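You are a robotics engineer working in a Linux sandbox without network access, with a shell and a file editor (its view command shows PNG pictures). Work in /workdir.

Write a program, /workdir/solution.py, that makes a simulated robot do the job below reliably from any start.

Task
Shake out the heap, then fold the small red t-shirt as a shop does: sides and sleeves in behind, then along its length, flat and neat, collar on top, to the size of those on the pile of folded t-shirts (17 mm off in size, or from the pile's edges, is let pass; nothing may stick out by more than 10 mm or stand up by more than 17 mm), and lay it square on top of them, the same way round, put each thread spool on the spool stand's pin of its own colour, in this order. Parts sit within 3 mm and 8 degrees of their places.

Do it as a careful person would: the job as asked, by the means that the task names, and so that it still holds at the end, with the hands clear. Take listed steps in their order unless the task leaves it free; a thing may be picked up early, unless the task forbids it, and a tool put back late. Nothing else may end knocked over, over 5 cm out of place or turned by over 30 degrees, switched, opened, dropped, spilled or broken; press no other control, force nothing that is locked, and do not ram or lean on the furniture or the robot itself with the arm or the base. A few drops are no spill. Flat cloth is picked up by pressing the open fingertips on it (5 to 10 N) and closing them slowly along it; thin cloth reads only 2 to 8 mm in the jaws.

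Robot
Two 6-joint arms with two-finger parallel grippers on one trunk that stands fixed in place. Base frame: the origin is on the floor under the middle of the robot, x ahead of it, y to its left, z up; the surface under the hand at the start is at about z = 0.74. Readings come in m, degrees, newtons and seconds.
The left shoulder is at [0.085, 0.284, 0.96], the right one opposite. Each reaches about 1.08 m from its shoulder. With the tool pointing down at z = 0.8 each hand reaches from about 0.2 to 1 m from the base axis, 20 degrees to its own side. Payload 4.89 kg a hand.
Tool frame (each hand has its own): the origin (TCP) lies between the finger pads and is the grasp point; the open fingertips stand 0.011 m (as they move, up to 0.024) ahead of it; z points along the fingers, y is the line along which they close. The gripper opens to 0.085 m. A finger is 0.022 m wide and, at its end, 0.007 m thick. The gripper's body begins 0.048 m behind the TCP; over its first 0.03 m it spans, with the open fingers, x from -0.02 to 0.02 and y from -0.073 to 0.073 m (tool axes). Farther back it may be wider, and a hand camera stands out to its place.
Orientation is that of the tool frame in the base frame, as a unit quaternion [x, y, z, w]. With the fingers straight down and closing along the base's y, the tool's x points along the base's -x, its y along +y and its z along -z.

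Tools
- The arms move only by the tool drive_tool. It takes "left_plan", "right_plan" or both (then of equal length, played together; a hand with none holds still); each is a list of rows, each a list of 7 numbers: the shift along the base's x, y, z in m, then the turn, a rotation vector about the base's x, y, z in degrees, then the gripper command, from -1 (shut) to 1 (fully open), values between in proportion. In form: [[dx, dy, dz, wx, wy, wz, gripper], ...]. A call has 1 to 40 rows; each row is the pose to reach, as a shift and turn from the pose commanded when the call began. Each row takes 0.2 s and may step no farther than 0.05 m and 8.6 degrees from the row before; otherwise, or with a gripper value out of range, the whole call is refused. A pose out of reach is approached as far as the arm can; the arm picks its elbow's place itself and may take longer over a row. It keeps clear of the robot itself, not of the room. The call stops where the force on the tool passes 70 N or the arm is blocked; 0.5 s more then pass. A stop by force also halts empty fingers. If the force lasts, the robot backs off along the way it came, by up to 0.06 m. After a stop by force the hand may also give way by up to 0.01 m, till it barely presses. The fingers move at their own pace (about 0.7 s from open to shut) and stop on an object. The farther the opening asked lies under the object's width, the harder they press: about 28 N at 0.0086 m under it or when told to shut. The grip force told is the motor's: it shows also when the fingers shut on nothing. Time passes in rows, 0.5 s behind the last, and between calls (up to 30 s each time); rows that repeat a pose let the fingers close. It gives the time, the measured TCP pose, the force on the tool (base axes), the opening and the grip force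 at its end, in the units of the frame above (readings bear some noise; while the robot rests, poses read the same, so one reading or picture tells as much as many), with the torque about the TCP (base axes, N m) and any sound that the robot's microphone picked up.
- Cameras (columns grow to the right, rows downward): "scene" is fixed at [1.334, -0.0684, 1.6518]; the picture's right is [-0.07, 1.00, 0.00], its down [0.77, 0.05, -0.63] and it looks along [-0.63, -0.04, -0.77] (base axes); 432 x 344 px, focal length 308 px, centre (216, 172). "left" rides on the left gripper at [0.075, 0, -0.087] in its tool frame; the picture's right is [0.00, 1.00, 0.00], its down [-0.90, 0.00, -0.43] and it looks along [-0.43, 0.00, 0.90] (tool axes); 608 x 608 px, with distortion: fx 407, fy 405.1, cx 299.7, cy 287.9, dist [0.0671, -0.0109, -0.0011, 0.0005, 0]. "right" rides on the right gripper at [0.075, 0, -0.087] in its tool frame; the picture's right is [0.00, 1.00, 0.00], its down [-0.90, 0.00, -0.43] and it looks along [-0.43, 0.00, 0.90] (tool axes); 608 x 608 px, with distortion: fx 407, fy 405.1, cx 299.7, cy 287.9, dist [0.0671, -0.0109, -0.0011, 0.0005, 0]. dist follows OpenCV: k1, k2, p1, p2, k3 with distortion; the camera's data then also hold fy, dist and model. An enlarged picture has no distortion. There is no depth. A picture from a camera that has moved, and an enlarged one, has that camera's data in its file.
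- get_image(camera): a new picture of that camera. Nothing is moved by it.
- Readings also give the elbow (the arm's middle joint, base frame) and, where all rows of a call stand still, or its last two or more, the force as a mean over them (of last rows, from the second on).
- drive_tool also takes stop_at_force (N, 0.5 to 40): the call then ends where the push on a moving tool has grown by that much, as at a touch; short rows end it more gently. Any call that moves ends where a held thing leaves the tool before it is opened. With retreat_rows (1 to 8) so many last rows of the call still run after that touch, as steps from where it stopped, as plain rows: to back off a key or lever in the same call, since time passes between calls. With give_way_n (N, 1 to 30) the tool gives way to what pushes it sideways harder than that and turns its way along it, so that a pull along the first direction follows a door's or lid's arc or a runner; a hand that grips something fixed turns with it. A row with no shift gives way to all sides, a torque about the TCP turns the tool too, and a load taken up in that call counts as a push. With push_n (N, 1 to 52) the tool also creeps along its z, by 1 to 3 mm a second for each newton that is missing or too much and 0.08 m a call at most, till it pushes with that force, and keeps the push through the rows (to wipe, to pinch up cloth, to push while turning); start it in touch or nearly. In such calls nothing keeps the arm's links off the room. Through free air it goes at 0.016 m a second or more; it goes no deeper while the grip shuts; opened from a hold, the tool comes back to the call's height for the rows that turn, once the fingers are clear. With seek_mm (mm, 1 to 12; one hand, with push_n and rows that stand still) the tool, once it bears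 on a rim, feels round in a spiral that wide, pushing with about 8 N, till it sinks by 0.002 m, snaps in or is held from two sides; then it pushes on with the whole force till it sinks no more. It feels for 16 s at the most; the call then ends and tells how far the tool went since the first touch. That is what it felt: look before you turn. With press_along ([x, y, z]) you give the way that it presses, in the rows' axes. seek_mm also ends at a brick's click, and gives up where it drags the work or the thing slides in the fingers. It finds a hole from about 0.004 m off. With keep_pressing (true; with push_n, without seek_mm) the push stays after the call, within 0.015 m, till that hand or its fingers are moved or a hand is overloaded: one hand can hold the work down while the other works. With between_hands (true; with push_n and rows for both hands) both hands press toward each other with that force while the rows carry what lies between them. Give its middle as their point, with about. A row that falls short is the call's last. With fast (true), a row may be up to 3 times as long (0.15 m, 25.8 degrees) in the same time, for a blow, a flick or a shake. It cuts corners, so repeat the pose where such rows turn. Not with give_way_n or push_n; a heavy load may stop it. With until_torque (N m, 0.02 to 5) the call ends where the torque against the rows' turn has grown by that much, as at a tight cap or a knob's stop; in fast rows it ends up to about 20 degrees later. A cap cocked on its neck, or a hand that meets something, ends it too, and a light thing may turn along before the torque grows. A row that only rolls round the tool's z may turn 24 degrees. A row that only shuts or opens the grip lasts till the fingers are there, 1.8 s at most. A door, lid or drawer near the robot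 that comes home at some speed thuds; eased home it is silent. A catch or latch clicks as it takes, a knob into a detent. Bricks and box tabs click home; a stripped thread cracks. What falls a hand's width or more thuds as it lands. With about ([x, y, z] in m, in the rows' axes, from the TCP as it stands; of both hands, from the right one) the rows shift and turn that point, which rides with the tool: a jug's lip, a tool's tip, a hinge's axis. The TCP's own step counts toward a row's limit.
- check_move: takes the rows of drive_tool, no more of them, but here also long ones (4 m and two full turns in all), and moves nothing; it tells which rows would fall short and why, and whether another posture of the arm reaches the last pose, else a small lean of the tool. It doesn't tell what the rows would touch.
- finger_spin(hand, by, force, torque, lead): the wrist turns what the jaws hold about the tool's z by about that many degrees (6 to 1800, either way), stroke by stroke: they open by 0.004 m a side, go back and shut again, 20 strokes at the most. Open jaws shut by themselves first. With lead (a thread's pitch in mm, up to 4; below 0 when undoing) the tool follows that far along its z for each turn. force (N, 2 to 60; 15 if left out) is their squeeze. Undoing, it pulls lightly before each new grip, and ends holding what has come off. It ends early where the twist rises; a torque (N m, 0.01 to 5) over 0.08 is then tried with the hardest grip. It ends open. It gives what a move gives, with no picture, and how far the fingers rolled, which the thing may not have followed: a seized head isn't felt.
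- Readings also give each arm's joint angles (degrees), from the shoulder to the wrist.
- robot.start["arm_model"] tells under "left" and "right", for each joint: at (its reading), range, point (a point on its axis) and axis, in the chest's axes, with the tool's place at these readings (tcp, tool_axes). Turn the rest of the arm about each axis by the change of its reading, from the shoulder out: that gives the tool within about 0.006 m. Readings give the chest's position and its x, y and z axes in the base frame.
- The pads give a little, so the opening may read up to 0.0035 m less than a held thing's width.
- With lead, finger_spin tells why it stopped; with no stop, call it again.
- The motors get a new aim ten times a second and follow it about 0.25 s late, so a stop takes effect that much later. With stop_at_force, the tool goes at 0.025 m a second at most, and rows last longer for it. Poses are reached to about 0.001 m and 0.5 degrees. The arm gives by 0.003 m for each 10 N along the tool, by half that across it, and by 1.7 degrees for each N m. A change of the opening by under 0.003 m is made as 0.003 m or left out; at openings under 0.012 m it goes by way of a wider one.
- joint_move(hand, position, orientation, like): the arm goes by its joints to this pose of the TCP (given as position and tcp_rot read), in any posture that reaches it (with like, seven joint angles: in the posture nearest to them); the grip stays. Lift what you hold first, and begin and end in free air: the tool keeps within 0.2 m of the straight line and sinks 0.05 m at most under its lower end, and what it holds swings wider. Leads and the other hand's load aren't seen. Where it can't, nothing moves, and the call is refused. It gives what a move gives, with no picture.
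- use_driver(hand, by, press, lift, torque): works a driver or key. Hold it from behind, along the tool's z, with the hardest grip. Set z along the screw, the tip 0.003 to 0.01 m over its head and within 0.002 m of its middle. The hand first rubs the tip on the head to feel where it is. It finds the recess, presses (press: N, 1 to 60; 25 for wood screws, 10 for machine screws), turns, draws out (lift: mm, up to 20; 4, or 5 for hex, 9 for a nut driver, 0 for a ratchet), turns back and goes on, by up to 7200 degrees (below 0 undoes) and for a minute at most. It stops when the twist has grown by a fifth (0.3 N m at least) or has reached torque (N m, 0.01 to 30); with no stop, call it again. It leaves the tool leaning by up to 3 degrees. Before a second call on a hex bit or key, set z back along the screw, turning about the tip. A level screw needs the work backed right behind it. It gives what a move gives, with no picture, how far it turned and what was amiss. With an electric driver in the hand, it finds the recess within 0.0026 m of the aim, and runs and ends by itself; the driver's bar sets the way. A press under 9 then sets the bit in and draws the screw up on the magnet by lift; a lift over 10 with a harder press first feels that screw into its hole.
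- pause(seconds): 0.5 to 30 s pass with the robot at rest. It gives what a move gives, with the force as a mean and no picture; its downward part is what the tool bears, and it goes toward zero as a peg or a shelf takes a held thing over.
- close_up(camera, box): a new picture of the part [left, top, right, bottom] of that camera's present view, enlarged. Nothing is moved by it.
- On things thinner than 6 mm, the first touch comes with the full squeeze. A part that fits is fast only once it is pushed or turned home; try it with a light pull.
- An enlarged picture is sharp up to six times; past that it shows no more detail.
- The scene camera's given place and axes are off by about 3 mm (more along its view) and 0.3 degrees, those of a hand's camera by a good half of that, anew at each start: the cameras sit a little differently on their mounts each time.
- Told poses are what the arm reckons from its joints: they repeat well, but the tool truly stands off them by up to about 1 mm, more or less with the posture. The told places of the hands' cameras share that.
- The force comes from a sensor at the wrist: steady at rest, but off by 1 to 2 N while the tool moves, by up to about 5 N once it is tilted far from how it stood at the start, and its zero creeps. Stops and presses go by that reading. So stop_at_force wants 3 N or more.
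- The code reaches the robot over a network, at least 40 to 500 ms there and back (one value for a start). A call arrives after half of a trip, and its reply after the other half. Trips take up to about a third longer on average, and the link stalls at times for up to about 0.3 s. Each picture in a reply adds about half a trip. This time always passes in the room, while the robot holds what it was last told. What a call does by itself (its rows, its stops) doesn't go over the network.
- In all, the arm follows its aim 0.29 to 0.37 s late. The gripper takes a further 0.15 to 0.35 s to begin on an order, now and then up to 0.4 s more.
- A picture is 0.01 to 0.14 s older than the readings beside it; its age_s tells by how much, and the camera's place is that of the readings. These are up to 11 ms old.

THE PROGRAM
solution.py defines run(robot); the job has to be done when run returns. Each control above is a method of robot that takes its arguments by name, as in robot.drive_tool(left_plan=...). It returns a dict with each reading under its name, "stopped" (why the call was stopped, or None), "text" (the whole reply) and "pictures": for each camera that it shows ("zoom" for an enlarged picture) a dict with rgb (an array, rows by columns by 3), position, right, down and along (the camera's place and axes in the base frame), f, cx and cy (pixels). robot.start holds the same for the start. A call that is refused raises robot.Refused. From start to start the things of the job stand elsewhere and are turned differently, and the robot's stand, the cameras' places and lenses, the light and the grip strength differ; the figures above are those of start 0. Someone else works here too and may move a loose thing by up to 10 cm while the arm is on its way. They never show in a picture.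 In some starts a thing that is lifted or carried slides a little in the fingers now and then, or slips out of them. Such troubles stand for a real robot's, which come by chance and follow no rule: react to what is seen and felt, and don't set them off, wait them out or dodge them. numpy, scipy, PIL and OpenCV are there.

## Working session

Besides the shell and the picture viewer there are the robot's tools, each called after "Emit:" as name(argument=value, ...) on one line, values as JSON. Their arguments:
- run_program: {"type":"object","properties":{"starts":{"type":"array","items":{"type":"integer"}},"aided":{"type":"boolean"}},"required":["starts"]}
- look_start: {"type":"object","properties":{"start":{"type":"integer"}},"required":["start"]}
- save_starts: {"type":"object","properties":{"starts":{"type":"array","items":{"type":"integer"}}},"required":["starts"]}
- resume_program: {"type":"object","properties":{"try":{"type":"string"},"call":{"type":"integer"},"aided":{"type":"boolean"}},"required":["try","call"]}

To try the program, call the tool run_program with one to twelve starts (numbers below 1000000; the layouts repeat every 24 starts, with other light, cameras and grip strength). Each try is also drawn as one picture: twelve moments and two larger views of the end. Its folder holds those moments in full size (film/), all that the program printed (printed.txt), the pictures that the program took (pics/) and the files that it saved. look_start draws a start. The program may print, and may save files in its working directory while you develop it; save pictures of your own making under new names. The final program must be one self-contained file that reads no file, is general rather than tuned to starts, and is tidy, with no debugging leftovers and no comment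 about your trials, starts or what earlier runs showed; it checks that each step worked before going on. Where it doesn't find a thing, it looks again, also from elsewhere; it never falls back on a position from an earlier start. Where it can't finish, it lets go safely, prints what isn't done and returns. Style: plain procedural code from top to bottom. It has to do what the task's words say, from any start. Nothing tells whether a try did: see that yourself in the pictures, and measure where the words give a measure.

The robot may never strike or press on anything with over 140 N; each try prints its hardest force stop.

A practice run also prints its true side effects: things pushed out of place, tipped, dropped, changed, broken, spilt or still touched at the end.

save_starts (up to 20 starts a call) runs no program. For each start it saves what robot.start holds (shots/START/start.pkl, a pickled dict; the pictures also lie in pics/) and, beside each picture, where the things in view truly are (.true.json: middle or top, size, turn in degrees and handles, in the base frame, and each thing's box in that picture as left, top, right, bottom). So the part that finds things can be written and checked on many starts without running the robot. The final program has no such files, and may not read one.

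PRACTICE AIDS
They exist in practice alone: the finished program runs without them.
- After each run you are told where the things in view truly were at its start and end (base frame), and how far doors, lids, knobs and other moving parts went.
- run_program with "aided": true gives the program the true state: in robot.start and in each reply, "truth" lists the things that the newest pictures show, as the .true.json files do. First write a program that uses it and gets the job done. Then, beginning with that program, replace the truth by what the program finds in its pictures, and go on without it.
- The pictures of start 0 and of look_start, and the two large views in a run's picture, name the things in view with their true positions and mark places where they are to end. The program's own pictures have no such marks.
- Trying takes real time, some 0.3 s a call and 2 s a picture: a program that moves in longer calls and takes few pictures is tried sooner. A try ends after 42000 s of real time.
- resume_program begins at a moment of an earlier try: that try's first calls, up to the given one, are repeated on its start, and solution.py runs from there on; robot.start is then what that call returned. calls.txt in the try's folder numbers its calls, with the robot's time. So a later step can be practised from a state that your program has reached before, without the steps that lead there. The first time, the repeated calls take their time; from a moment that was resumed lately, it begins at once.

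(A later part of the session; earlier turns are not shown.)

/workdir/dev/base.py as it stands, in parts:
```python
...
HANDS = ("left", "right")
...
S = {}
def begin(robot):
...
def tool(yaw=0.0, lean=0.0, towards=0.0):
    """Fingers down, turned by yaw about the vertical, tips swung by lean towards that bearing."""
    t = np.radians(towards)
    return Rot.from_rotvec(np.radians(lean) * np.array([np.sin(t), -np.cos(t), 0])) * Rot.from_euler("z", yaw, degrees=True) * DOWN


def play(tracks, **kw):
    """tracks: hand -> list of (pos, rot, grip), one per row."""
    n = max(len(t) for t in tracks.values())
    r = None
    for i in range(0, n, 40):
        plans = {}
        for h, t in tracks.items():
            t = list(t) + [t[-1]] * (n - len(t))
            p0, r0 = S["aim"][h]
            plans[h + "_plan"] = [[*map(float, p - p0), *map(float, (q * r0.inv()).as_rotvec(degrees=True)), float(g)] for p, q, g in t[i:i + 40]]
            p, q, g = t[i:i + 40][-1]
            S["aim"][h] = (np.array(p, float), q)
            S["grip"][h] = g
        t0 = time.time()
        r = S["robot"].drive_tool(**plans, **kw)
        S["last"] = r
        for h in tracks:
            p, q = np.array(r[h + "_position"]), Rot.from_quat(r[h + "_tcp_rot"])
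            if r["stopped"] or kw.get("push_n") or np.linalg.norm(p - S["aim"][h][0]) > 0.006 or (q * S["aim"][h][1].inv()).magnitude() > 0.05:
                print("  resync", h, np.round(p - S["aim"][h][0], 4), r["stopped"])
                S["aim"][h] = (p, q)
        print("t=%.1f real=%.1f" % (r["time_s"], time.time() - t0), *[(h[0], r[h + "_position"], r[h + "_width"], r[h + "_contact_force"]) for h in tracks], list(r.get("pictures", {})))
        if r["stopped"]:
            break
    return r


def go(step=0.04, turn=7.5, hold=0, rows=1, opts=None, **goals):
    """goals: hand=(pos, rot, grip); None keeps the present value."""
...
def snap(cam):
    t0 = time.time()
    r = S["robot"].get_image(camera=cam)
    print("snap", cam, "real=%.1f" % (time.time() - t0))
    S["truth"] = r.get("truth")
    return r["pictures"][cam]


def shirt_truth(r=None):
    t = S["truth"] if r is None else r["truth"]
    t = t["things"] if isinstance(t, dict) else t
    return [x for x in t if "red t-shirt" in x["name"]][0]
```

View /workdir/view/top.png

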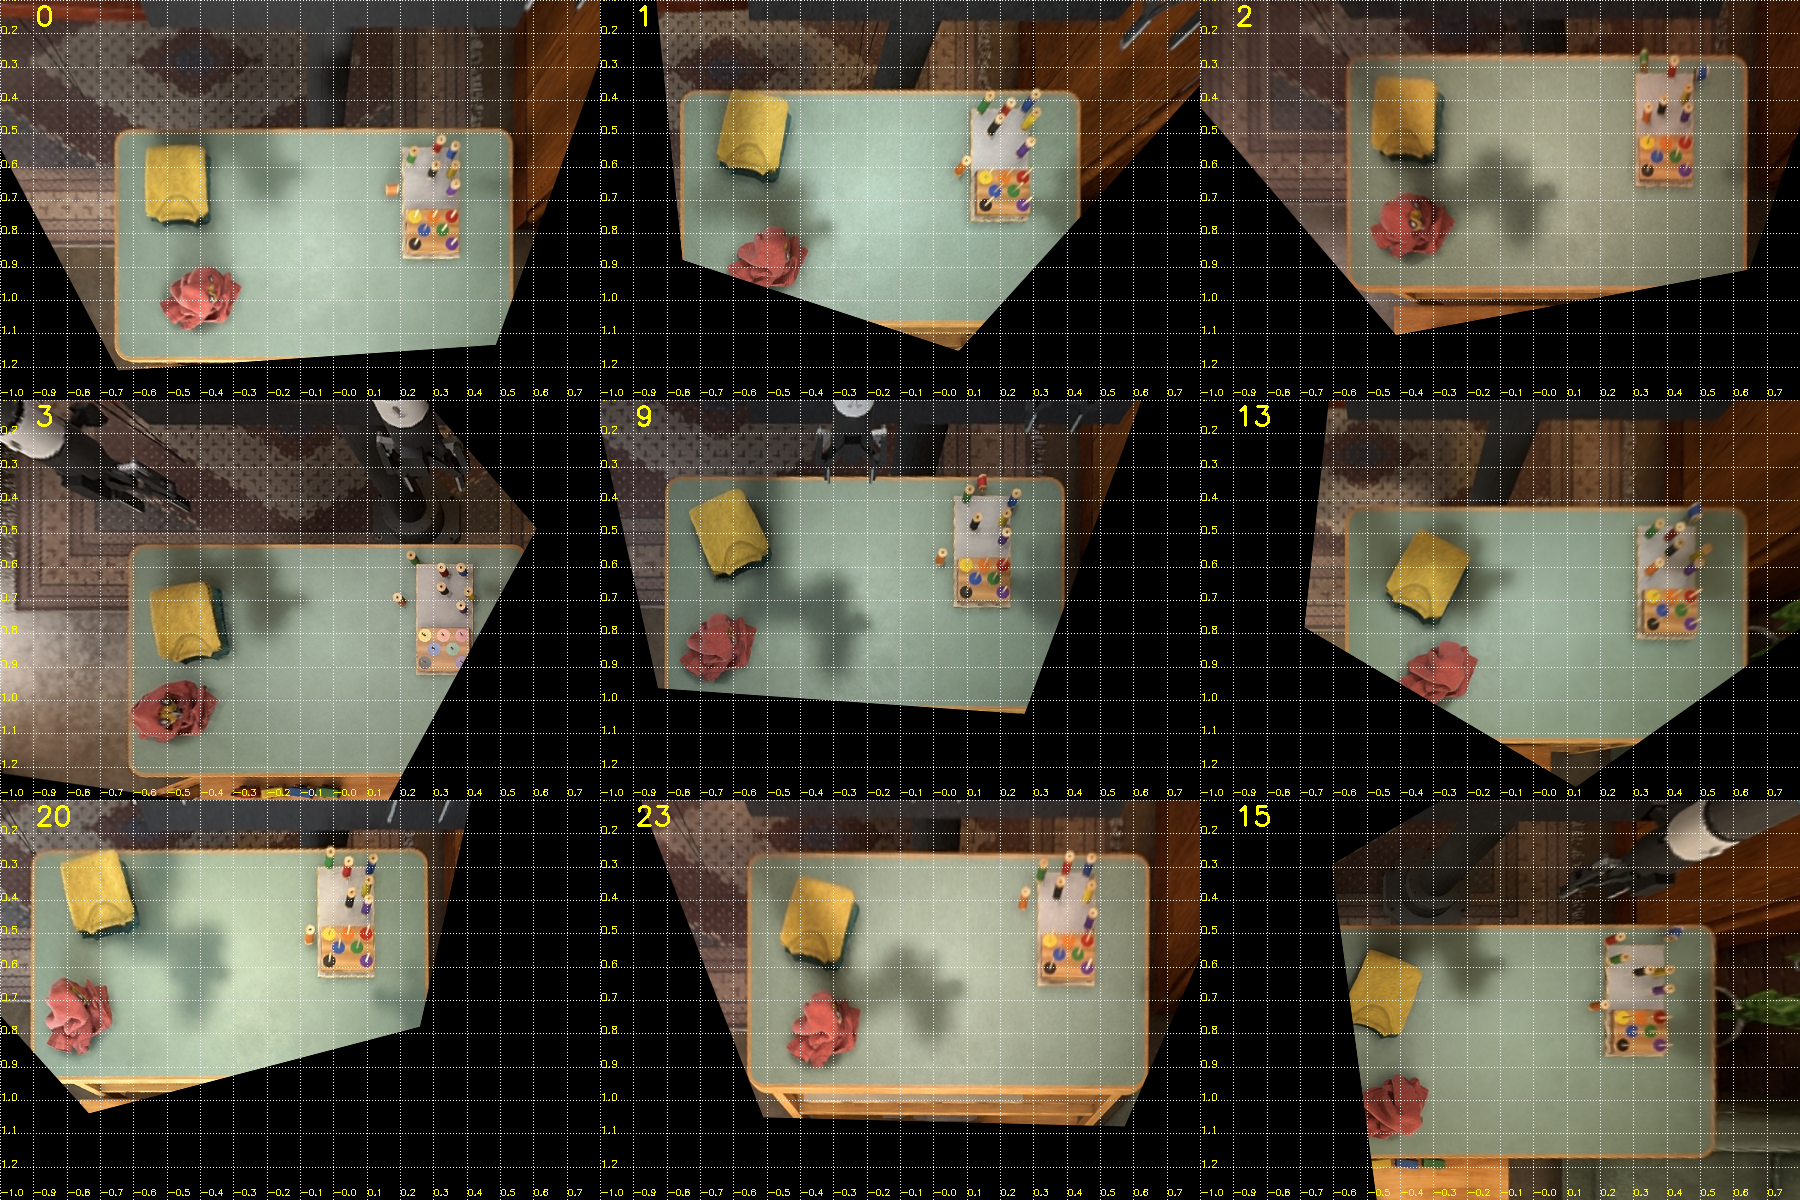

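```bash
cd /workdir; cat >> dev/base.py <<'E'


TABLE = 0.74
BASE = {"left": np.array([0.06, 0.42, 0.96]), "right": np.array([0.06, -0.42, 0.96])}


def tip(w):
    return 0.024 - 0.05715 + np.sqrt(0.05715 ** 2 - (w / 2 - 0.0055) ** 2)


def cmd(w):
    return float(np.clip(w / 0.0425 - 1, -1, 1))


def stretch(hand, p, q):
    """Length from shoulder to wrist that the pose takes."""
    z = q.apply([0, 0, 1])
    d = np.asarray(p) - 0.242 * z - BASE[hand]
    out = np.array([d[0], d[1], 0]) / np.hypot(d[0], d[1])
    side = np.array([-out[1], out[0], 0])
    u = np.cross(z, side)
    u /= np.linalg.norm(u)
    return np.linalg.norm(d - 0.1 * u)


def reaching(hand, p, yaw):
    """Least lean about the closing line with which the hand gets to p."""
    for lean in sorted(np.arange(-40, 41, 2.0), key=abs):
        q = tool(yaw, lean, yaw)
        if stretch(hand, p, q) < 0.80:
            return q
    return tool(yaw)


def pinch(spots, w=0.035, depth=0.0015, z=TABLE):
    """spots: hand -> (xy, rot)"""
    def at(xy, q, h, w):
        a = q.apply([0, 0, 1])
        return np.array([xy[0], xy[1], z + h + 0.011 * np.sqrt(max(0, 1 - a[2] ** 2))]) - a * tip(w)
    go(**{h: (at(xy, q, 0.012, w), q, cmd(w)) for h, (xy, q) in spots.items()})
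    go(rows=2, **{h: (at(xy, q, -depth, w), q, cmd(w)) for h, (xy, q) in spots.items()})
    tr = {h: [(at(xy, q, -depth + 0.0002 * k, max(0, w * (1 - k / 4))), q, cmd(max(0, w * (1 - k / 4)))) for k in range(1, 7)] for h, (xy, q) in spots.items()}
    return play(tr)


def zoom(box=None):
    t0 = time.time()
    r = S["robot"].close_up(camera="scene", box=box)
    print("zoom real=%.1f" % (time.time() - t0), r["pictures"]["zoom"]["rgb"].shape)
    return r["pictures"]["zoom"]


def report():
    snap("scene")
    try:
        s = shirt_truth()
        print("TRUTH", s["own_corners"], "neck", s["neck"], "open", s["lies_open"], "top", s["top_z"], "corners", s["corners"])
        return s
    except IndexError:
        print("no truth")
E
cat > dev/e2.py <<'E'


def run(robot):
    begin(robot)
    sh = shirt_truth(robot.start)
    board = [t for t in robot.start["truth"] if "board" in t["name"]][0]["centre"]
    near, yc = board[0] - 0.225, board[1] - 0.375
    c = np.array(sh["centre"][:2])
    a = np.array(sh["own_corners"][3][:2])
    a = a + (c - a) / np.linalg.norm(c - a) * 0.012
    yaw = np.degrees(np.arctan2(a[1] + 0.42, a[0] - 0.06))
    q = reaching("right", [*a, 0.80], yaw)
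    go(right=([a[0] - 0.02, a[1], 0.90], q, cmd(0.035)), left=([near + 0.2, yc + 0.35, 1.0], tool(-90), cmd(0.035)))
    snap("right")
    pinch({"right": (a, q)})
    snap("right")
    go(right=(S["aim"]["right"][0] + [0, 0.01, 0.02], None, None))
    go(right=([min(near + 0.36, 0.78), yc + 0.15, 0.775], tool(yaw), None))
    report()
    go(right=(S["aim"]["right"][0] + [0, 0, -0.008], None, cmd(0.035)), rows=3)
    go(right=([near + 0.25, yc - 0.1, 1.0], tool(0), None))
    snap("right")
    sh = report()
    c = np.array(sh["centre"][:2])
    spots = {}
    for h, i, yw in (("left", 3, -90), ("right", 2, 90)):
        a = np.array(sh["own_corners"][i][:2])
        a = a + (c - a) / np.linalg.norm(c - a) * 0.018
        spots[h] = (a, reaching(h, [*a, 0.8], yw))
    go(**{h: ([*a, 0.86], q, cmd(0.035)) for h, (a, q) in spots.items()})
    snap("left")
    snap("right")
    pinch(spots)
    x = near + 0.25
    go(left=([x, yc + 0.19, 1.25], tool(-90), None), right=([x, yc - 0.19, 1.25], tool(90), None), step=0.045)
    report()
    go(left=([x, yc + 0.3, 1.25], None, None), right=([x, yc - 0.3, 1.25], None, None), step=0.005, opts=dict(stop_at_force=4))
    report()
    zoom([108, 0, 324, 172])
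    snap("left")
    snap("right")
    half = (S["aim"]["left"][0][1] - S["aim"]["right"][0][1]) / 2 - 0.008

    def both(path, **kw):
        return play({h: [(np.array([px, yc + s * half, pz]), tool(-90 * s), -1) for px, pz in path] for h, s in (("left", 1), ("right", -1))}, **kw)
    both([(x + 0.06, 1.31), (x - 0.03, 1.22), (x + 0.06, 1.31), (x - 0.03, 1.22), (x + 0.06, 1.31), (x, 1.25)], fast=True)
    report()
    both([(x + 0.04 * k, 1.25) for k in range(1, 6)])
    report()
    n = 14
    both([(x + 0.2 + (near + 0.07 - x - 0.2) * k / n, 1.25 + (0.77 - 1.25) * k / n) for k in range(1, n + 1)])
    report()
    go(rows=3, **{h: (S["aim"][h][0] + [0, 0, -0.003], None, cmd(0.04)) for h in HANDS})
    go(left=([near + 0.05, yc + 0.3, 1.1], tool(0), None), right=([near + 0.1, yc, 1.15], tool(0), 1))
    report()
    snap("left")
    snap("right")
E
cat dev/base.py dev/e2.py > solution.py
```

```text
(no output)
```

Emit:
run_program(starts=[5,0,13], aided=true)

```text
start 5: the program ran to its end; ended at 49 s after 37 calls; force stops 0; side effects: none; picture: runs/005_start5/film.png
truly, at the start (base frame, m): small red t-shirt middle [0.797, -0.331, 0.772], its own corners (two of the hem, then the upper outer ends) [[0.72, -0.311, 0.741], [0.791, -0.326, 0.741], [0.814, -0.44, 0.741], [0.767, -0.241, 0.741]], the middle of its top edge [0.87, -0.378, 0.745], 21% lying open; red thread spool middle [0.341, 0.349, 0.767], turned 38.0 degrees; orange thread spool middle [0.475, 0.268, 0.752], turned -11.0 degrees; yellow thread spool middle [0.423, 0.446, 0.767], turned 90.0 degrees; green thread spool middle [0.316, 0.28, 0.752], turned 130.0 degrees; blue thread spool middle [0.345, 0.465, 0.767], turned -18.0 degrees; purple thread spool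 middle [0.477, 0.446, 0.767], turned 90.0 degrees; black thread spool middle [0.423, 0.39, 0.767], turned 90.0 degrees; spool stand middle [0.597, 0.39, 0.77], turned -90.0 degrees; grey sewing board middle [0.505, 0.39, 0.744], turned -90.0 degrees; folded t-shirt middle [0.52, -0.34, 0.771], turned -81.0 degrees; folded t-shirt middle [0.531, -0.329, 0.75], turned -84.0 degrees
truly, at the end (base frame, m): small red t-shirt middle [0.406, 0.064, 0.751], its own corners (two of the hem, then the upper outer ends) [[0.543, 0.189, 0.742], [0.544, -0.104, 0.745], [0.365, -0.159, 0.745], [0.368, 0.237, 0.749]], the middle of its top edge [0.439, 0.056, 0.746], 54% lying open; red thread spool middle [0.341, 0.349, 0.767], turned 38.0 degrees; orange thread spool middle [0.475, 0.268, 0.752], turned -11.0 degrees; yellow thread spool middle [0.423, 0.446, 0.767], turned 90.0 degrees; green thread spool middle [0.316, 0.28, 0.752], turned 130.0 degrees; blue thread spool middle [0.345, 0.465, 0.767], turned -18.0 degrees; purple thread spool middle [0.477, 0.446, 0.767], turned 90.0 degrees; black thread spool middle [0.423, 0.39, 0.767], turned 90.0 degrees; grey sewing board middle [0.505, 0.39, 0.744], turned -90.0 degrees; spool stand middle [0.597, 0.39, 0.77], turned -90.0 degrees
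e, as far along as the tool got
  resync right [-0.0009  0.0953 -0.0063] stopped in row 6 (right hand): the force on the tool changed by as much as was asked; the commanded pose now lies on the row's line, as far along as the tool got
t=33.9 real=21.4 ('l', [0.5297, 0.2195, 1.2494], 0.0041, [-0.4, -4.2, 0.0]) ('r', [0.5291, -0.1897, 1.2437], 0.0032, [0.3, 3.9, -0.3]) []
snap scene real=1.9
TRUTH [[0.492, 0.186, 0.95], [0.503, -0.101, 0.959], [0.529, -0.208, 1.22], [0.529, 0.231, 1.212]] neck [0.533, 0.042, 1.141] open 0.15 top 1.238 corners [[0.504, 0.255, 1.2], [0.533, -0.212, 1.225], [0.542, -0.205, 1.223], [0.541, 0.255, 1.214]]
zoom real=2.7 (344, 432, 3)
snap left real=3.2
snap right real=3.2
t=37.1 real=30.6 ('l', [0.5301, 0.2124, 1.2504], 0.0041, [0.1, -2.2, -0.3]) ('r', [0.5307, -0.1826, 1.2505], 0.0032, [0.5, 2.8, 0.0]) []
snap scene real=1.7
TRUTH [[0.49, 0.192, 0.95], [0.497, -0.105, 0.958], [0.529, -0.201, 1.227], [0.529, 0.225, 1.213]] neck [0.538, 0.042, 1.137] open 0.18 top 1.241 corners [[0.504, 0.249, 1.201], [0.533, -0.206, 1.232], [0.542, -0.199, 1.23], [0.54, 0.25, 1.217]]
t=39.1 real=20.3 ('l', [0.7301, 0.2123, 1.2516], 0.0041, [0.0, -2.0, 0.2]) ('r', [0.7304, -0.1826, 1.2513], 0.0032, [-0.6, 2.6, -0.5]) []
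snap scene real=1.5
TRUTH [[0.715, 0.191, 0.947], [0.721, -0.101, 0.956], [0.731, -0.202, 1.226], [0.73, 0.225, 1.213]] neck [0.733, 0.042, 1.135] open 0.15 top 1.239 corners [[0.705, 0.248, 1.201], [0.735, -0.206, 1.231], [0.744, -0.199, 1.229], [0.741, 0.25, 1.216]]
t=42.9 real=44.7 ('l', [0.3501, 0.2125, 0.7732], 0.0041, [1.7, -2.0, 5.8]) ('r', [0.3504, -0.1827, 0.7712], 0.0032, [0.8, 3.2, 1.6]) []
snap scene real=2.9
TRUTH [[0.543, 0.189, 0.742], [0.548, -0.103, 0.743], [0.35, -0.202, 0.748], [0.353, 0.226, 0.742]] neck [0.431, 0.042, 0.746] open 0.53 top 0.774 corners [[0.34, 0.249, 0.742], [0.353, -0.206, 0.752], [0.554, -0.102, 0.753], [0.552, 0.194, 0.746]]
t=45.1 real=28.6 ('l', [0.3493, 0.2129, 0.7691], 0.0409, [-0.4, -0.1, 5.1]) ('r', [0.3499, -0.1829, 0.7678], 0.04, [0.4, 0.5, -0.2]) []
t=48.3 real=13.3 ('l', [0.3304, 0.3163, 1.1009], 0.04, [-0.1, -0.5, -0.9]) ('r', [0.38, 0.0141, 1.1506], 0.0847, [0.2, 0.5, -0.7]) []
snap scene real=0.5
TRUTH [[0.543, 0.189, 0.742], [0.544, -0.104, 0.745], [0.365, -0.159, 0.745], [0.368, 0.237, 0.749]] neck [0.439, 0.056, 0.746] open 0.54 top 0.78 corners [[0.356, -0.152, 0.748], [0.544, -0.104, 0.745], [0.562, 0.188, 0.745], [0.344, 0.259, 0.75]]
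snap left real=0.6
snap right real=0.7

start 0: the program crashed; ended at 41 s after 31 calls; force stops 0; side effects: small tee is still touched; picture: runs/005_start0/film.png
truly, at the start (base frame, m): small red t-shirt middle [0.994, -0.391, 0.772], its own corners (two of the hem, then the upper outer ends) [[0.917, -0.371, 0.741], [0.988, -0.386, 0.741], [1.011, -0.5, 0.741], [0.964, -0.301, 0.741]], the middle of its top edge [1.067, -0.438, 0.745], 21% lying open; red thread spool middle [0.55, 0.305, 0.767], turned 8.0 degrees; orange thread spool middle [0.67, 0.172, 0.752], turned 2.0 degrees; yellow thread spool middle [0.623, 0.346, 0.767], turned 90.0 degrees; green thread spool middle [0.582, 0.228, 0.767], turned 85.0 degrees; blue thread spool middle [0.568, 0.346, 0.767], turned 90.0 degrees; purple thread spool middle [0.677, 0.346, 0.767], turned 90.0 degrees; black thread spool middle [0.623, 0.29, 0.767], turned 90.0 degrees; grey sewing board middle [0.705, 0.29, 0.744], turned -90.0 degrees; spool stand middle [0.797, 0.29, 0.77], turned -90.0 degrees
truly, at the end (base frame, m): small red t-shirt middle [0.742, -0.041, 1.138], its own corners (two of the hem, then the upper outer ends) [[0.721, 0.095, 0.941], [0.743, -0.202, 0.958], [0.77, -0.298, 1.226], [0.712, 0.163, 1.172]], the middle of its top edge [0.747, -0.051, 1.142], 15% lying open; red thread spool middle [0.55, 0.305, 0.767], turned 8.0 degrees; orange thread spool middle [0.67, 0.172, 0.752], turned 2.0 degrees; yellow thread spool middle [0.623, 0.346, 0.767], turned 90.0 degrees; green thread spool middle [0.582, 0.228, 0.767], turned 85.0 degrees; blue thread spool middle [0.568, 0.346, 0.767], turned 90.0 degrees; purple thread spool middle [0.677,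 0.346, 0.767], turned 90.0 degrees; black thread spool middle [0.623, 0.29, 0.767], turned 90.0 degrees
9 real=22.8 ('l', [0.7288, 0.1189, 1.245], 0.0031, [-0.1, -4.2, 0.0]) ('r', [0.7301, -0.2881, 1.2497], 0.0036, [-0.7, 4.3, 0.2]) []
snap scene real=3.0
TRUTH [[0.714, 0.092, 0.941], [0.714, -0.205, 0.959], [0.731, -0.305, 1.226], [0.71, 0.161, 1.17]] neck [0.727, -0.055, 1.144] open 0.15 top 1.24 corners [[0.694, 0.162, 1.183], [0.731, -0.31, 1.23], [0.742, -0.307, 1.229], [0.736, 0.157, 1.194]]
zoom real=4.0 (344, 432, 3)
snap left real=3.8
snap right real=4.3
  resync left [ 0.0007  0.0088 -0.0036] None
  resync right [ 0.0261 -0.0038  0.0264] None
t=38.8 real=19.5 ('l', [0.7307, 0.1193, 1.2464], 0.0031, [0.2, -4.1, -0.5]) ('r', [0.7561, -0.2843, 1.2764], 0.0036, [-1.0, 3.9, 0.0]) []
snap scene real=2.5
TRUTH [[0.716, 0.076, 0.945], [0.727, -0.22, 0.981], [0.756, -0.301, 1.252], [0.712, 0.161, 1.171]] neck [0.741, -0.058, 1.155] open 0.15 top 1.263 corners [[0.696, 0.161, 1.184], [0.757, -0.306, 1.256], [0.768, -0.303, 1.255], [0.737, 0.157, 1.195]]
  resync left [-0.1983  0.0092 -0.0043] None
  resync right [-0.1602 -0.0008  0.0007] None
t=40.1 real=13.1 ('l', [0.7317, 0.1197, 1.2457], 0.0031, [-0.3, -4.0, -0.2]) ('r', [0.7698, -0.2813, 1.2507], 0.0036, [-1.6, 2.5, -0.3]) []
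snap scene real=2.6
TRUTH [[0.724, 0.096, 0.941], [0.756, -0.201, 0.957], [0.77, -0.298, 1.226], [0.713, 0.163, 1.171]] neck [0.748, -0.051, 1.142] open 0.15 top 1.239 corners [[0.696, 0.162, 1.183], [0.771, -0.303, 1.231], [0.782, -0.3, 1.229], [0.738, 0.159, 1.196]]
Traceback (most recent call last):
  File "solution.py", line 198, in run
    both([(x + 0.2 + (near + 0.07 - x - 0.2) * k / n, 1.25 + (0.77 - 1.25) * k / n) for k in range(1, n + 1)])
    ~~~~^^^^^^^^^^^^^^^^^^^^^^^^^^^^^^^^^^^^^^^^^^^^^^^^^^^^^^^^^^^^^^^^^^^^^^^^^^^^^^^^^^^^^^^^^^^^^^^^^^^^^^
  File "solution.py", line 192, in both
    return play({h: [(np.array([px, yc + s * half, pz]), tool(-90 * s), -1) for px, pz in path] for h, s in (("left", 1), ("right", -1))}, **kw)
  File "solution.py", line 42, in play
    r = S["robot"].drive_tool(**plans, **kw)
Refused: row 1 steps farther than a row can; nothing moved

start 13: the program crashed; ended at 49 s after 31 calls; force stops 0; side effects: small tee is still touched; picture: runs/005_start13/film.png
truly, at the start (base frame, m): small red t-shirt middle [0.929, -0.276, 0.772], its own corners (two of the hem, then the upper outer ends) [[0.851, -0.262, 0.741], [0.923, -0.271, 0.741], [0.954, -0.384, 0.741], [0.894, -0.189, 0.741]], the middle of its top edge [1.006, -0.318, 0.745], 21% lying open; red thread spool middle [0.528, 0.39, 0.767], turned 23.0 degrees; orange thread spool middle [0.627, 0.334, 0.767], turned 90.0 degrees; yellow thread spool middle [0.588, 0.466, 0.767], turned 94.0 degrees; green thread spool middle [0.518, 0.334, 0.767], turned 90.0 degrees; blue thread spool middle [0.456, 0.467, 0.752], turned 97.0 degrees; purple thread spool middle [0.627, 0.446, 0.767], turned 90.0 degrees; black thread spool middle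 [0.573, 0.39, 0.767], turned 90.0 degrees; grey sewing board middle [0.655, 0.39, 0.744], turned -90.0 degrees; spool stand middle [0.747, 0.39, 0.77], turned -90.0 degrees; folded t-shirt middle [0.655, -0.317, 0.771], turned -119.0 degrees; folded t-shirt middle [0.663, -0.314, 0.75], turned -122.0 degrees
truly, at the end (base frame, m): small red t-shirt middle [0.75, 0.058, 1.137], its own corners (two of the hem, then the upper outer ends) [[0.727, 0.218, 0.955], [0.735, -0.081, 0.934], [0.755, -0.199, 1.226], [0.75, 0.225, 1.216]], the middle of its top edge [0.759, 0.039, 1.137], 15% lying open; red thread spool middle [0.528, 0.39, 0.767], turned 23.0 degrees; orange thread spool middle [0.627, 0.334, 0.767], turned 90.0 degrees; yellow thread spool middle [0.588, 0.466, 0.767], turned 94.0 degrees; green thread spool middle [0.518, 0.334, 0.767], turned 90.0 degrees; blue thread spool middle [0.456, 0.467, 0.752], turned 97.0 degrees; purple thread spool middle [0.627, 0.446, 0.767], turned 90.0 degrees; black thread spool middle [0.573, 0.39, 0.767], turned 90.0 degrees
got
t=41.1 real=29.2 ('l', [0.6802, 0.223, 1.2492], 0.0043, [-0.2, -3.3, -0.3]) ('r', [0.6801, -0.1945, 1.2509], 0.0027, [-0.3, 3.4, -0.3]) []
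snap scene real=6.1
TRUTH [[0.648, 0.211, 0.955], [0.66, -0.086, 0.944], [0.68, -0.207, 1.227], [0.671, 0.232, 1.216]] neck [0.677, 0.039, 1.149] open 0.15 top 1.24 corners [[0.646, 0.256, 1.219], [0.681, -0.215, 1.23], [0.691, -0.211, 1.227], [0.691, 0.238, 1.217]]
zoom real=7.5 (344, 432, 3)
snap left real=7.6
snap right real=7.1
  resync left [0.0435 0.0028 0.0444] None
  resync right [ 0.0383 -0.0036  0.0379] None
t=45.5 real=25.7 ('l', [0.7235, 0.2185, 1.2944], 0.0043, [-0.2, -2.9, -0.2]) ('r', [0.7183, -0.1893, 1.2879], 0.0027, [0.1, 2.3, -0.2]) []
snap scene real=5.0
TRUTH [[0.697, 0.22, 0.999], [0.698, -0.078, 0.977], [0.718, -0.202, 1.264], [0.714, 0.228, 1.261]] neck [0.721, 0.04, 1.183] open 0.15 top 1.284 corners [[0.689, 0.252, 1.265], [0.719, -0.209, 1.267], [0.729, -0.206, 1.264], [0.735, 0.235, 1.262]]
  resync left [-0.1203 -0.0003 -0.0003] None
  resync right [-0.1246 -0.0004  0.    ] None
t=48.1 real=26.0 ('l', [0.7597, 0.2155, 1.2497], 0.0043, [-0.2, -1.4, -0.4]) ('r', [0.7554, -0.1861, 1.25], 0.0027, [0.4, 1.1, -0.4]) []
snap scene real=5.5
TRUTH [[0.73, 0.218, 0.955], [0.73, -0.08, 0.934], [0.755, -0.199, 1.226], [0.75, 0.225, 1.216]] neck [0.76, 0.039, 1.137] open 0.17 top 1.239 corners [[0.725, 0.249, 1.22], [0.756, -0.206, 1.229], [0.766, -0.203, 1.226], [0.771, 0.232, 1.218]]
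Traceback (most recent call last):
  File "solution.py", line 198, in run
    both([(x + 0.2 + (near + 0.07 - x - 0.2) * k / n, 1.25 + (0.77 - 1.25) * k / n) for k in range(1, n + 1)])
    ~~~~^^^^^^^^^^^^^^^^^^^^^^^^^^^^^^^^^^^^^^^^^^^^^^^^^^^^^^^^^^^^^^^^^^^^^^^^^^^^^^^^^^^^^^^^^^^^^^^^^^^^^^
  File "solution.py", line 192, in both
    return play({h: [(np.array([px, yc + s * half, pz]), tool(-90 * s), -1) for px, pz in path] for h, s in (("left", 1), ("right", -1))}, **kw)
  File "solution.py", line 42, in play
    r = S["robot"].drive_tool(**plans, **kw)
Refused: row 1 steps farther than a row can; nothing moved
```

```bash
cd /workdir; ls -la --time-style=full-iso runs/005_*/pics | grep -E "000_scene.png|pics:|05[0-9]_.*png" ; cat runs/005_start5/printed.txt | cut -c1-260; ls runs/005_start5/pics/*.png
```

```text
runs/005_start0/pics:
-rw-r--r-- 1 agent agent 233558 1970-01-01 00:00:00.000000000 +0000 000_scene.png
runs/005_start13/pics:
-rw-r--r-- 1 agent agent 205988 1970-01-01 00:00:00.000000000 +0000 000_scene.png
runs/005_start5/pics:
-rw-r--r-- 1 agent agent 229316 1970-01-01 00:00:00.000000000 +0000 000_scene.png
t=3.2 real=2.5 ('r', [0.7509, -0.2525, 0.8999], 0.0348, [0.1, 0.0, 0.4]) ('l', [0.4802, 0.365, 0.9996], 0.0348, [0.5, 0.2, 0.0]) []
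snap right real=0.8
t=5.0 real=15.7 ('r', [0.7706, -0.2524, 0.775], 0.0348, [0.2, 0.3, 0.7]) []
  resync right [ 0.001  -0.0014  0.0074] None
t=6.2 real=24.5 ('r', [0.7718, -0.2538, 0.7686], 0.0365, [-2.6, -2.9, 16.5]) []
  resync right [ 0.0021 -0.0006  0.0058] None
t=10.0 real=89.6 ('r', [0.7729, -0.253, 0.7692], 0.0035, [0.2, -6.3, 28.2]) []
snap right real=3.4
  resync right [-0.0034  0.0016 -0.0137] None
t=11.2 real=24.0 ('r', [0.7695, -0.2414, 0.7755], 0.0035, [0.1, -0.1, -0.1]) []
t=14.2 real=56.0 ('r', [0.6402, 0.1658, 0.7754], 0.0035, [-0.1, 0.0, 0.2]) []
snap scene real=3.7
TRUTH [[0.614, -0.016, 0.742], [0.675, 0.024, 0.741], [0.747, -0.043, 0.742], [0.639, 0.179, 0.741]] neck [0.763, 0.048, 0.746] open 0.25 top 0.815 corners [[0.624, 0.204, 0.75], [0.623, -0.036, 0.744], [0.759, -0.048, 0.75], [0.722, 0.165, 0.75]]
t=15.8 real=25.3 ('r', [0.6404, 0.1662, 0.769], 0.0351, [-0.5, 0.5, 2.9]) []
t=18.5 real=28.6 ('r', [0.5299, -0.0851, 0.9997], 0.0351, [-0.4, 0.5, 0.1]) []
snap right real=0.9
snap scene real=0.4
TRUTH [[0.614, -0.016, 0.742], [0.678, 0.021, 0.741], [0.751, -0.046, 0.741], [0.619, 0.157, 0.741]] neck [0.765, 0.049, 0.746] open 0.26 top 0.811 corners [[0.622, -0.037, 0.745], [0.762, -0.052, 0.75], [0.781, 0.061, 0.745], [0.598, 0.187, 0.749]]
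t=22.1 real=2.3 ('l', [0.628, 0.1418, 0.8601], 0.0348, [0.1, -0.3, 0.1]) ('r', [0.741, -0.0309, 0.8602], 0.0351, [-0.6, 0.0, 0.3]) []
snap left real=0.7
snap right real=0.7
t=23.9 real=10.2 ('l', [0.6283, 0.1416, 0.775], 0.0348, [0.2, 0.0, 0.5]) ('r', [0.7411, -0.0303, 0.7753], 0.0351, [0.0, 0.1, 0.5]) []
  resync right [0.0009 0.001  0.006 ] None
t=25.1 real=21.4 ('l', [0.629, 0.1411, 0.7666], 0.0357, [-1.5, 0.9, 11.8]) ('r', [0.7415, -0.0303, 0.7672], 0.036, [-1.6, -0.8, 10.6]) []
t=28.5 real=76.9 ('l', [0.6295, 0.1413, 0.7683], 0.0043, [0.8, -0.9, 9.5]) ('r', [0.7406, -0.0306, 0.7682], 0.0032, [-3.5, 0.0, 21.5]) []
t=31.9 real=46.9 ('l', [0.5294, 0.2047, 1.2496], 0.0041, [0.2, -1.2, -0.6]) ('r', [0.5294, -0.1754, 1.2443], 0.0032, [-0.2, 1.4, -0.9]) []
snap scene real=1.7
TRUTH [[0.491, 0.192, 0.95], [0.502, -0.094, 0.949], [0.53, -0.195, 1.221], [0.529, 0.217, 1.212]] neck [0.526, 0.045, 1.126] open 0.18 top 1.238 corners [[0.498, 0.236, 1.203], [0.533, -0.199, 1.226], [0.542, -0.191, 1.224], [0.546, 0.233, 1.201]]
  resync left [-0.0003 -0.0955 -0.0006] stopped in row 6 (right hand): the force on the tool changed by as much as was asked; the commanded pose now lies on the row's line, as far along as the tool got
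  resync right [-0.0009  0.0953 -0.0063] stopped in row 6 (right hand): the force on the tool changed by as much as was asked; the commanded pose now lies on the row's line, as far along as the tool got
t=33.9 real=21.4 ('l', [0.5297, 0.2195, 1.2494], 0.0041, [-0.4, -4.2, 0.0]) ('r', [0.5291, -0.1897, 1.2437], 0.0032, [0.3, 3.9, -0.3]) []
snap scene real=1.9
TRUTH [[0.492, 0.186, 0.95], [0.503, -0.101, 0.959], [0.529, -0.208, 1.22], [0.529, 0.231, 1.212]] neck [0.533, 0.042, 1.141] open 0.15 top 1.238 corners [[0.504, 0.255, 1.2], [0.533, -0.212, 1.225], [0.542, -0.205, 1.223], [0.541, 0.255, 1.214]]
zoom real=2.7 (344, 432, 3)
snap left real=3.2
snap right real=3.2
t=37.1 real=30.6 ('l', [0.5301, 0.2124, 1.2504], 0.0041, [0.1, -2.2, -0.3]) ('r', [0.5307, -0.1826, 1.2505], 0.0032, [0.5, 2.8, 0.0]) []
snap scene real=1.7
TRUTH [[0.49, 0.192, 0.95], [0.497, -0.105, 0.958], [0.529, -0.201, 1.227], [0.529, 0.225, 1.213]] neck [0.538, 0.042, 1.137] open 0.18 top 1.241 corners [[0.504, 0.249, 1.201], [0.533, -0.206, 1.232], [0.542, -0.199, 1.23], [0.54, 0.25, 1.217]]
t=39.1 real=20.3 ('l', [0.7301, 0.2123, 1.2516], 0.0041, [0.0, -2.0, 0.2]) ('r', [0.7304, -0.1826, 1.2513], 0.0032, [-0.6, 2.6, -0.5]) []
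snap scene real=1.5
TRUTH [[0.715, 0.191, 0.947], [0.721, -0.101, 0.956], [0.731, -0.202, 1.226], [0.73, 0.225, 1.213]] neck [0.733, 0.042, 1.135] open 0.15 top 1.239 corners [[0.705, 0.248, 1.201], [0.735, -0.206, 1.231], [0.744, -0.199, 1.229], [0.741, 0.25, 1.216]]
t=42.9 real=44.7 ('l', [0.3501, 0.2125, 0.7732], 0.0041, [1.7, -2.0, 5.8]) ('r', [0.3504, -0.1827, 0.7712], 0.0032, [0.8, 3.2, 1.6]) []
snap scene real=2.9
TRUTH [[0.543, 0.189, 0.742], [0.548, -0.103, 0.743], [0.35, -0.202, 0.748], [0.353, 0.226, 0.742]] neck [0.431, 0.042, 0.746] open 0.53 top 0.774 corners [[0.34, 0.249, 0.742], [0.353, -0.206, 0.752], [0.554, -0.102, 0.753], [0.552, 0.194, 0.746]]
t=45.1 real=28.6 ('l', [0.3493, 0.2129, 0.7691], 0.0409, [-0.4, -0.1, 5.1]) ('r', [0.3499, -0.1829, 0.7678], 0.04, [0.4, 0.5, -0.2]) []
t=48.3 real=13.3 ('l', [0.3304, 0.3163, 1.1009], 0.04, [-0.1, -0.5, -0.9]) ('r', [0.38, 0.0141, 1.1506], 0.0847, [0.2, 0.5, -0.7]) []
snap scene real=0.5
TRUTH [[0.543, 0.189, 0.742], [0.544, -0.104, 0.745], [0.365, -0.159, 0.745], [0.368, 0.237, 0.749]] neck [0.439, 0.056, 0.746] open 0.54 top 0.78 corners [[0.356, -0.152, 0.748], [0.544, -0.104, 0.745], [0.562, 0.188, 0.745], [0.344, 0.259, 0.75]]
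snap left real=0.6
snap right real=0.7
runs/005_start5/pics/000_left.png
runs/005_start5/pics/000_right.png
runs/005_start5/pics/000_scene.png
runs/005_start5/pics/002_right.png
runs/005_start5/pics/007_right.png
runs/005_start5/pics/011_scene.png
runs/005_start5/pics/014_right.png
runs/005_start5/pics/015_scene.png
runs/005_start5/pics/017_left.png
runs/005_start5/pics/018_right.png
runs/005_start5/pics/025_scene.png
runs/005_start5/pics/027_scene.png
runs/005_start5/pics/028_zoom.png
runs/005_start5/pics/029_left.png
runs/005_start5/pics/030_right.png
runs/005_start5/pics/032_scene.png
runs/005_start5/pics/034_scene.png
runs/005_start5/pics/036_scene.png
runs/005_start5/pics/040_scene.png
runs/005_start5/pics/041_left.png
runs/005_start5/pics/042_right.png
```

View /workdir/runs/005_start5/film.png

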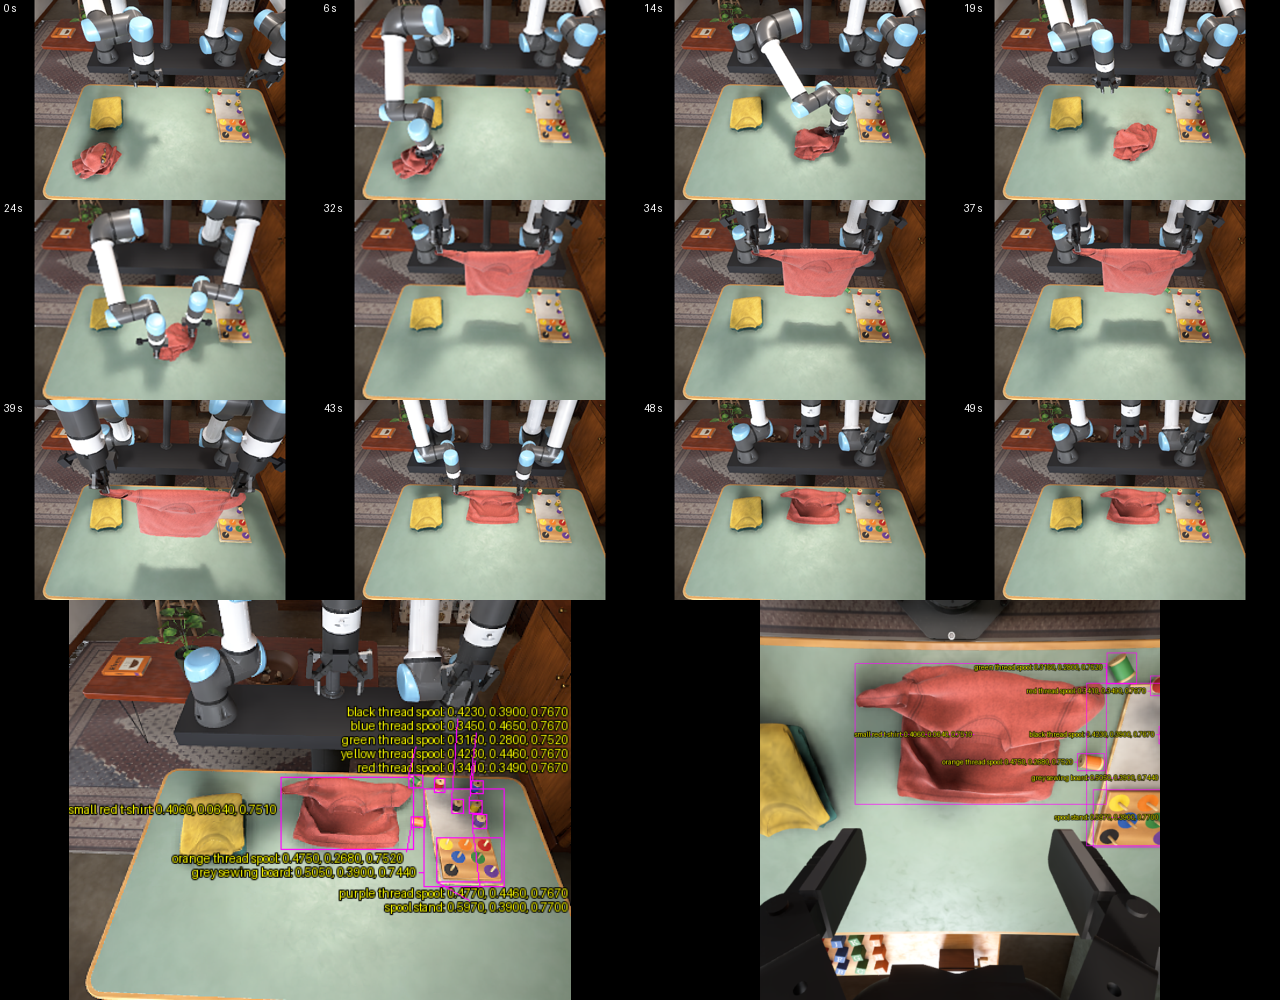

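```bash
cd /workdir; cat > dev/mont.py <<'E'
import sys,cv2,numpy as np
out=sys.argv[1]; cols=int(sys.argv[2]); size=int(sys.argv[3]); fs=sys.argv[4:]
ims=[]
for f in fs:
    im=cv2.imread(f); h,w=im.shape[:2]; s=size/max(h,w)
    im=cv2.resize(im,(int(w*s),int(h*s)),interpolation=cv2.INTER_AREA if s<1 else cv2.INTER_CUBIC)
    c=np.zeros((size,size,3),np.uint8); c[:im.shape[0],:im.shape[1]]=im
    cv2.putText(c,f.replace('runs/','').replace('pics/','').replace('.png','').replace('start','s'),(3,14),0,0.45,(0,255,255),1)
    ims.append((c,im.shape[0]))
while len(ims)%cols: ims.append((np.zeros((size,size,3),np.uint8),1))
rows=[]
for i in range(0,len(ims),cols):
    hh=max(x[1] for x in ims[i:i+cols]); rows.append(np.hstack([x[0][:hh] for x in ims[i:i+cols]]))
cv2.imwrite(out,np.vstack(rows))
E
P=runs/005_start5/pics; python3 dev/mont.py view/m.png 3 600 $P/007_right.png $P/014_right.png $P/017_left.png $P/018_right.png $P/028_zoom.png $P/029_left.png $P/030_right.png $P/042_right.png runs/005_start0/pics/028_zoom.png
```

```text
(no output)
```

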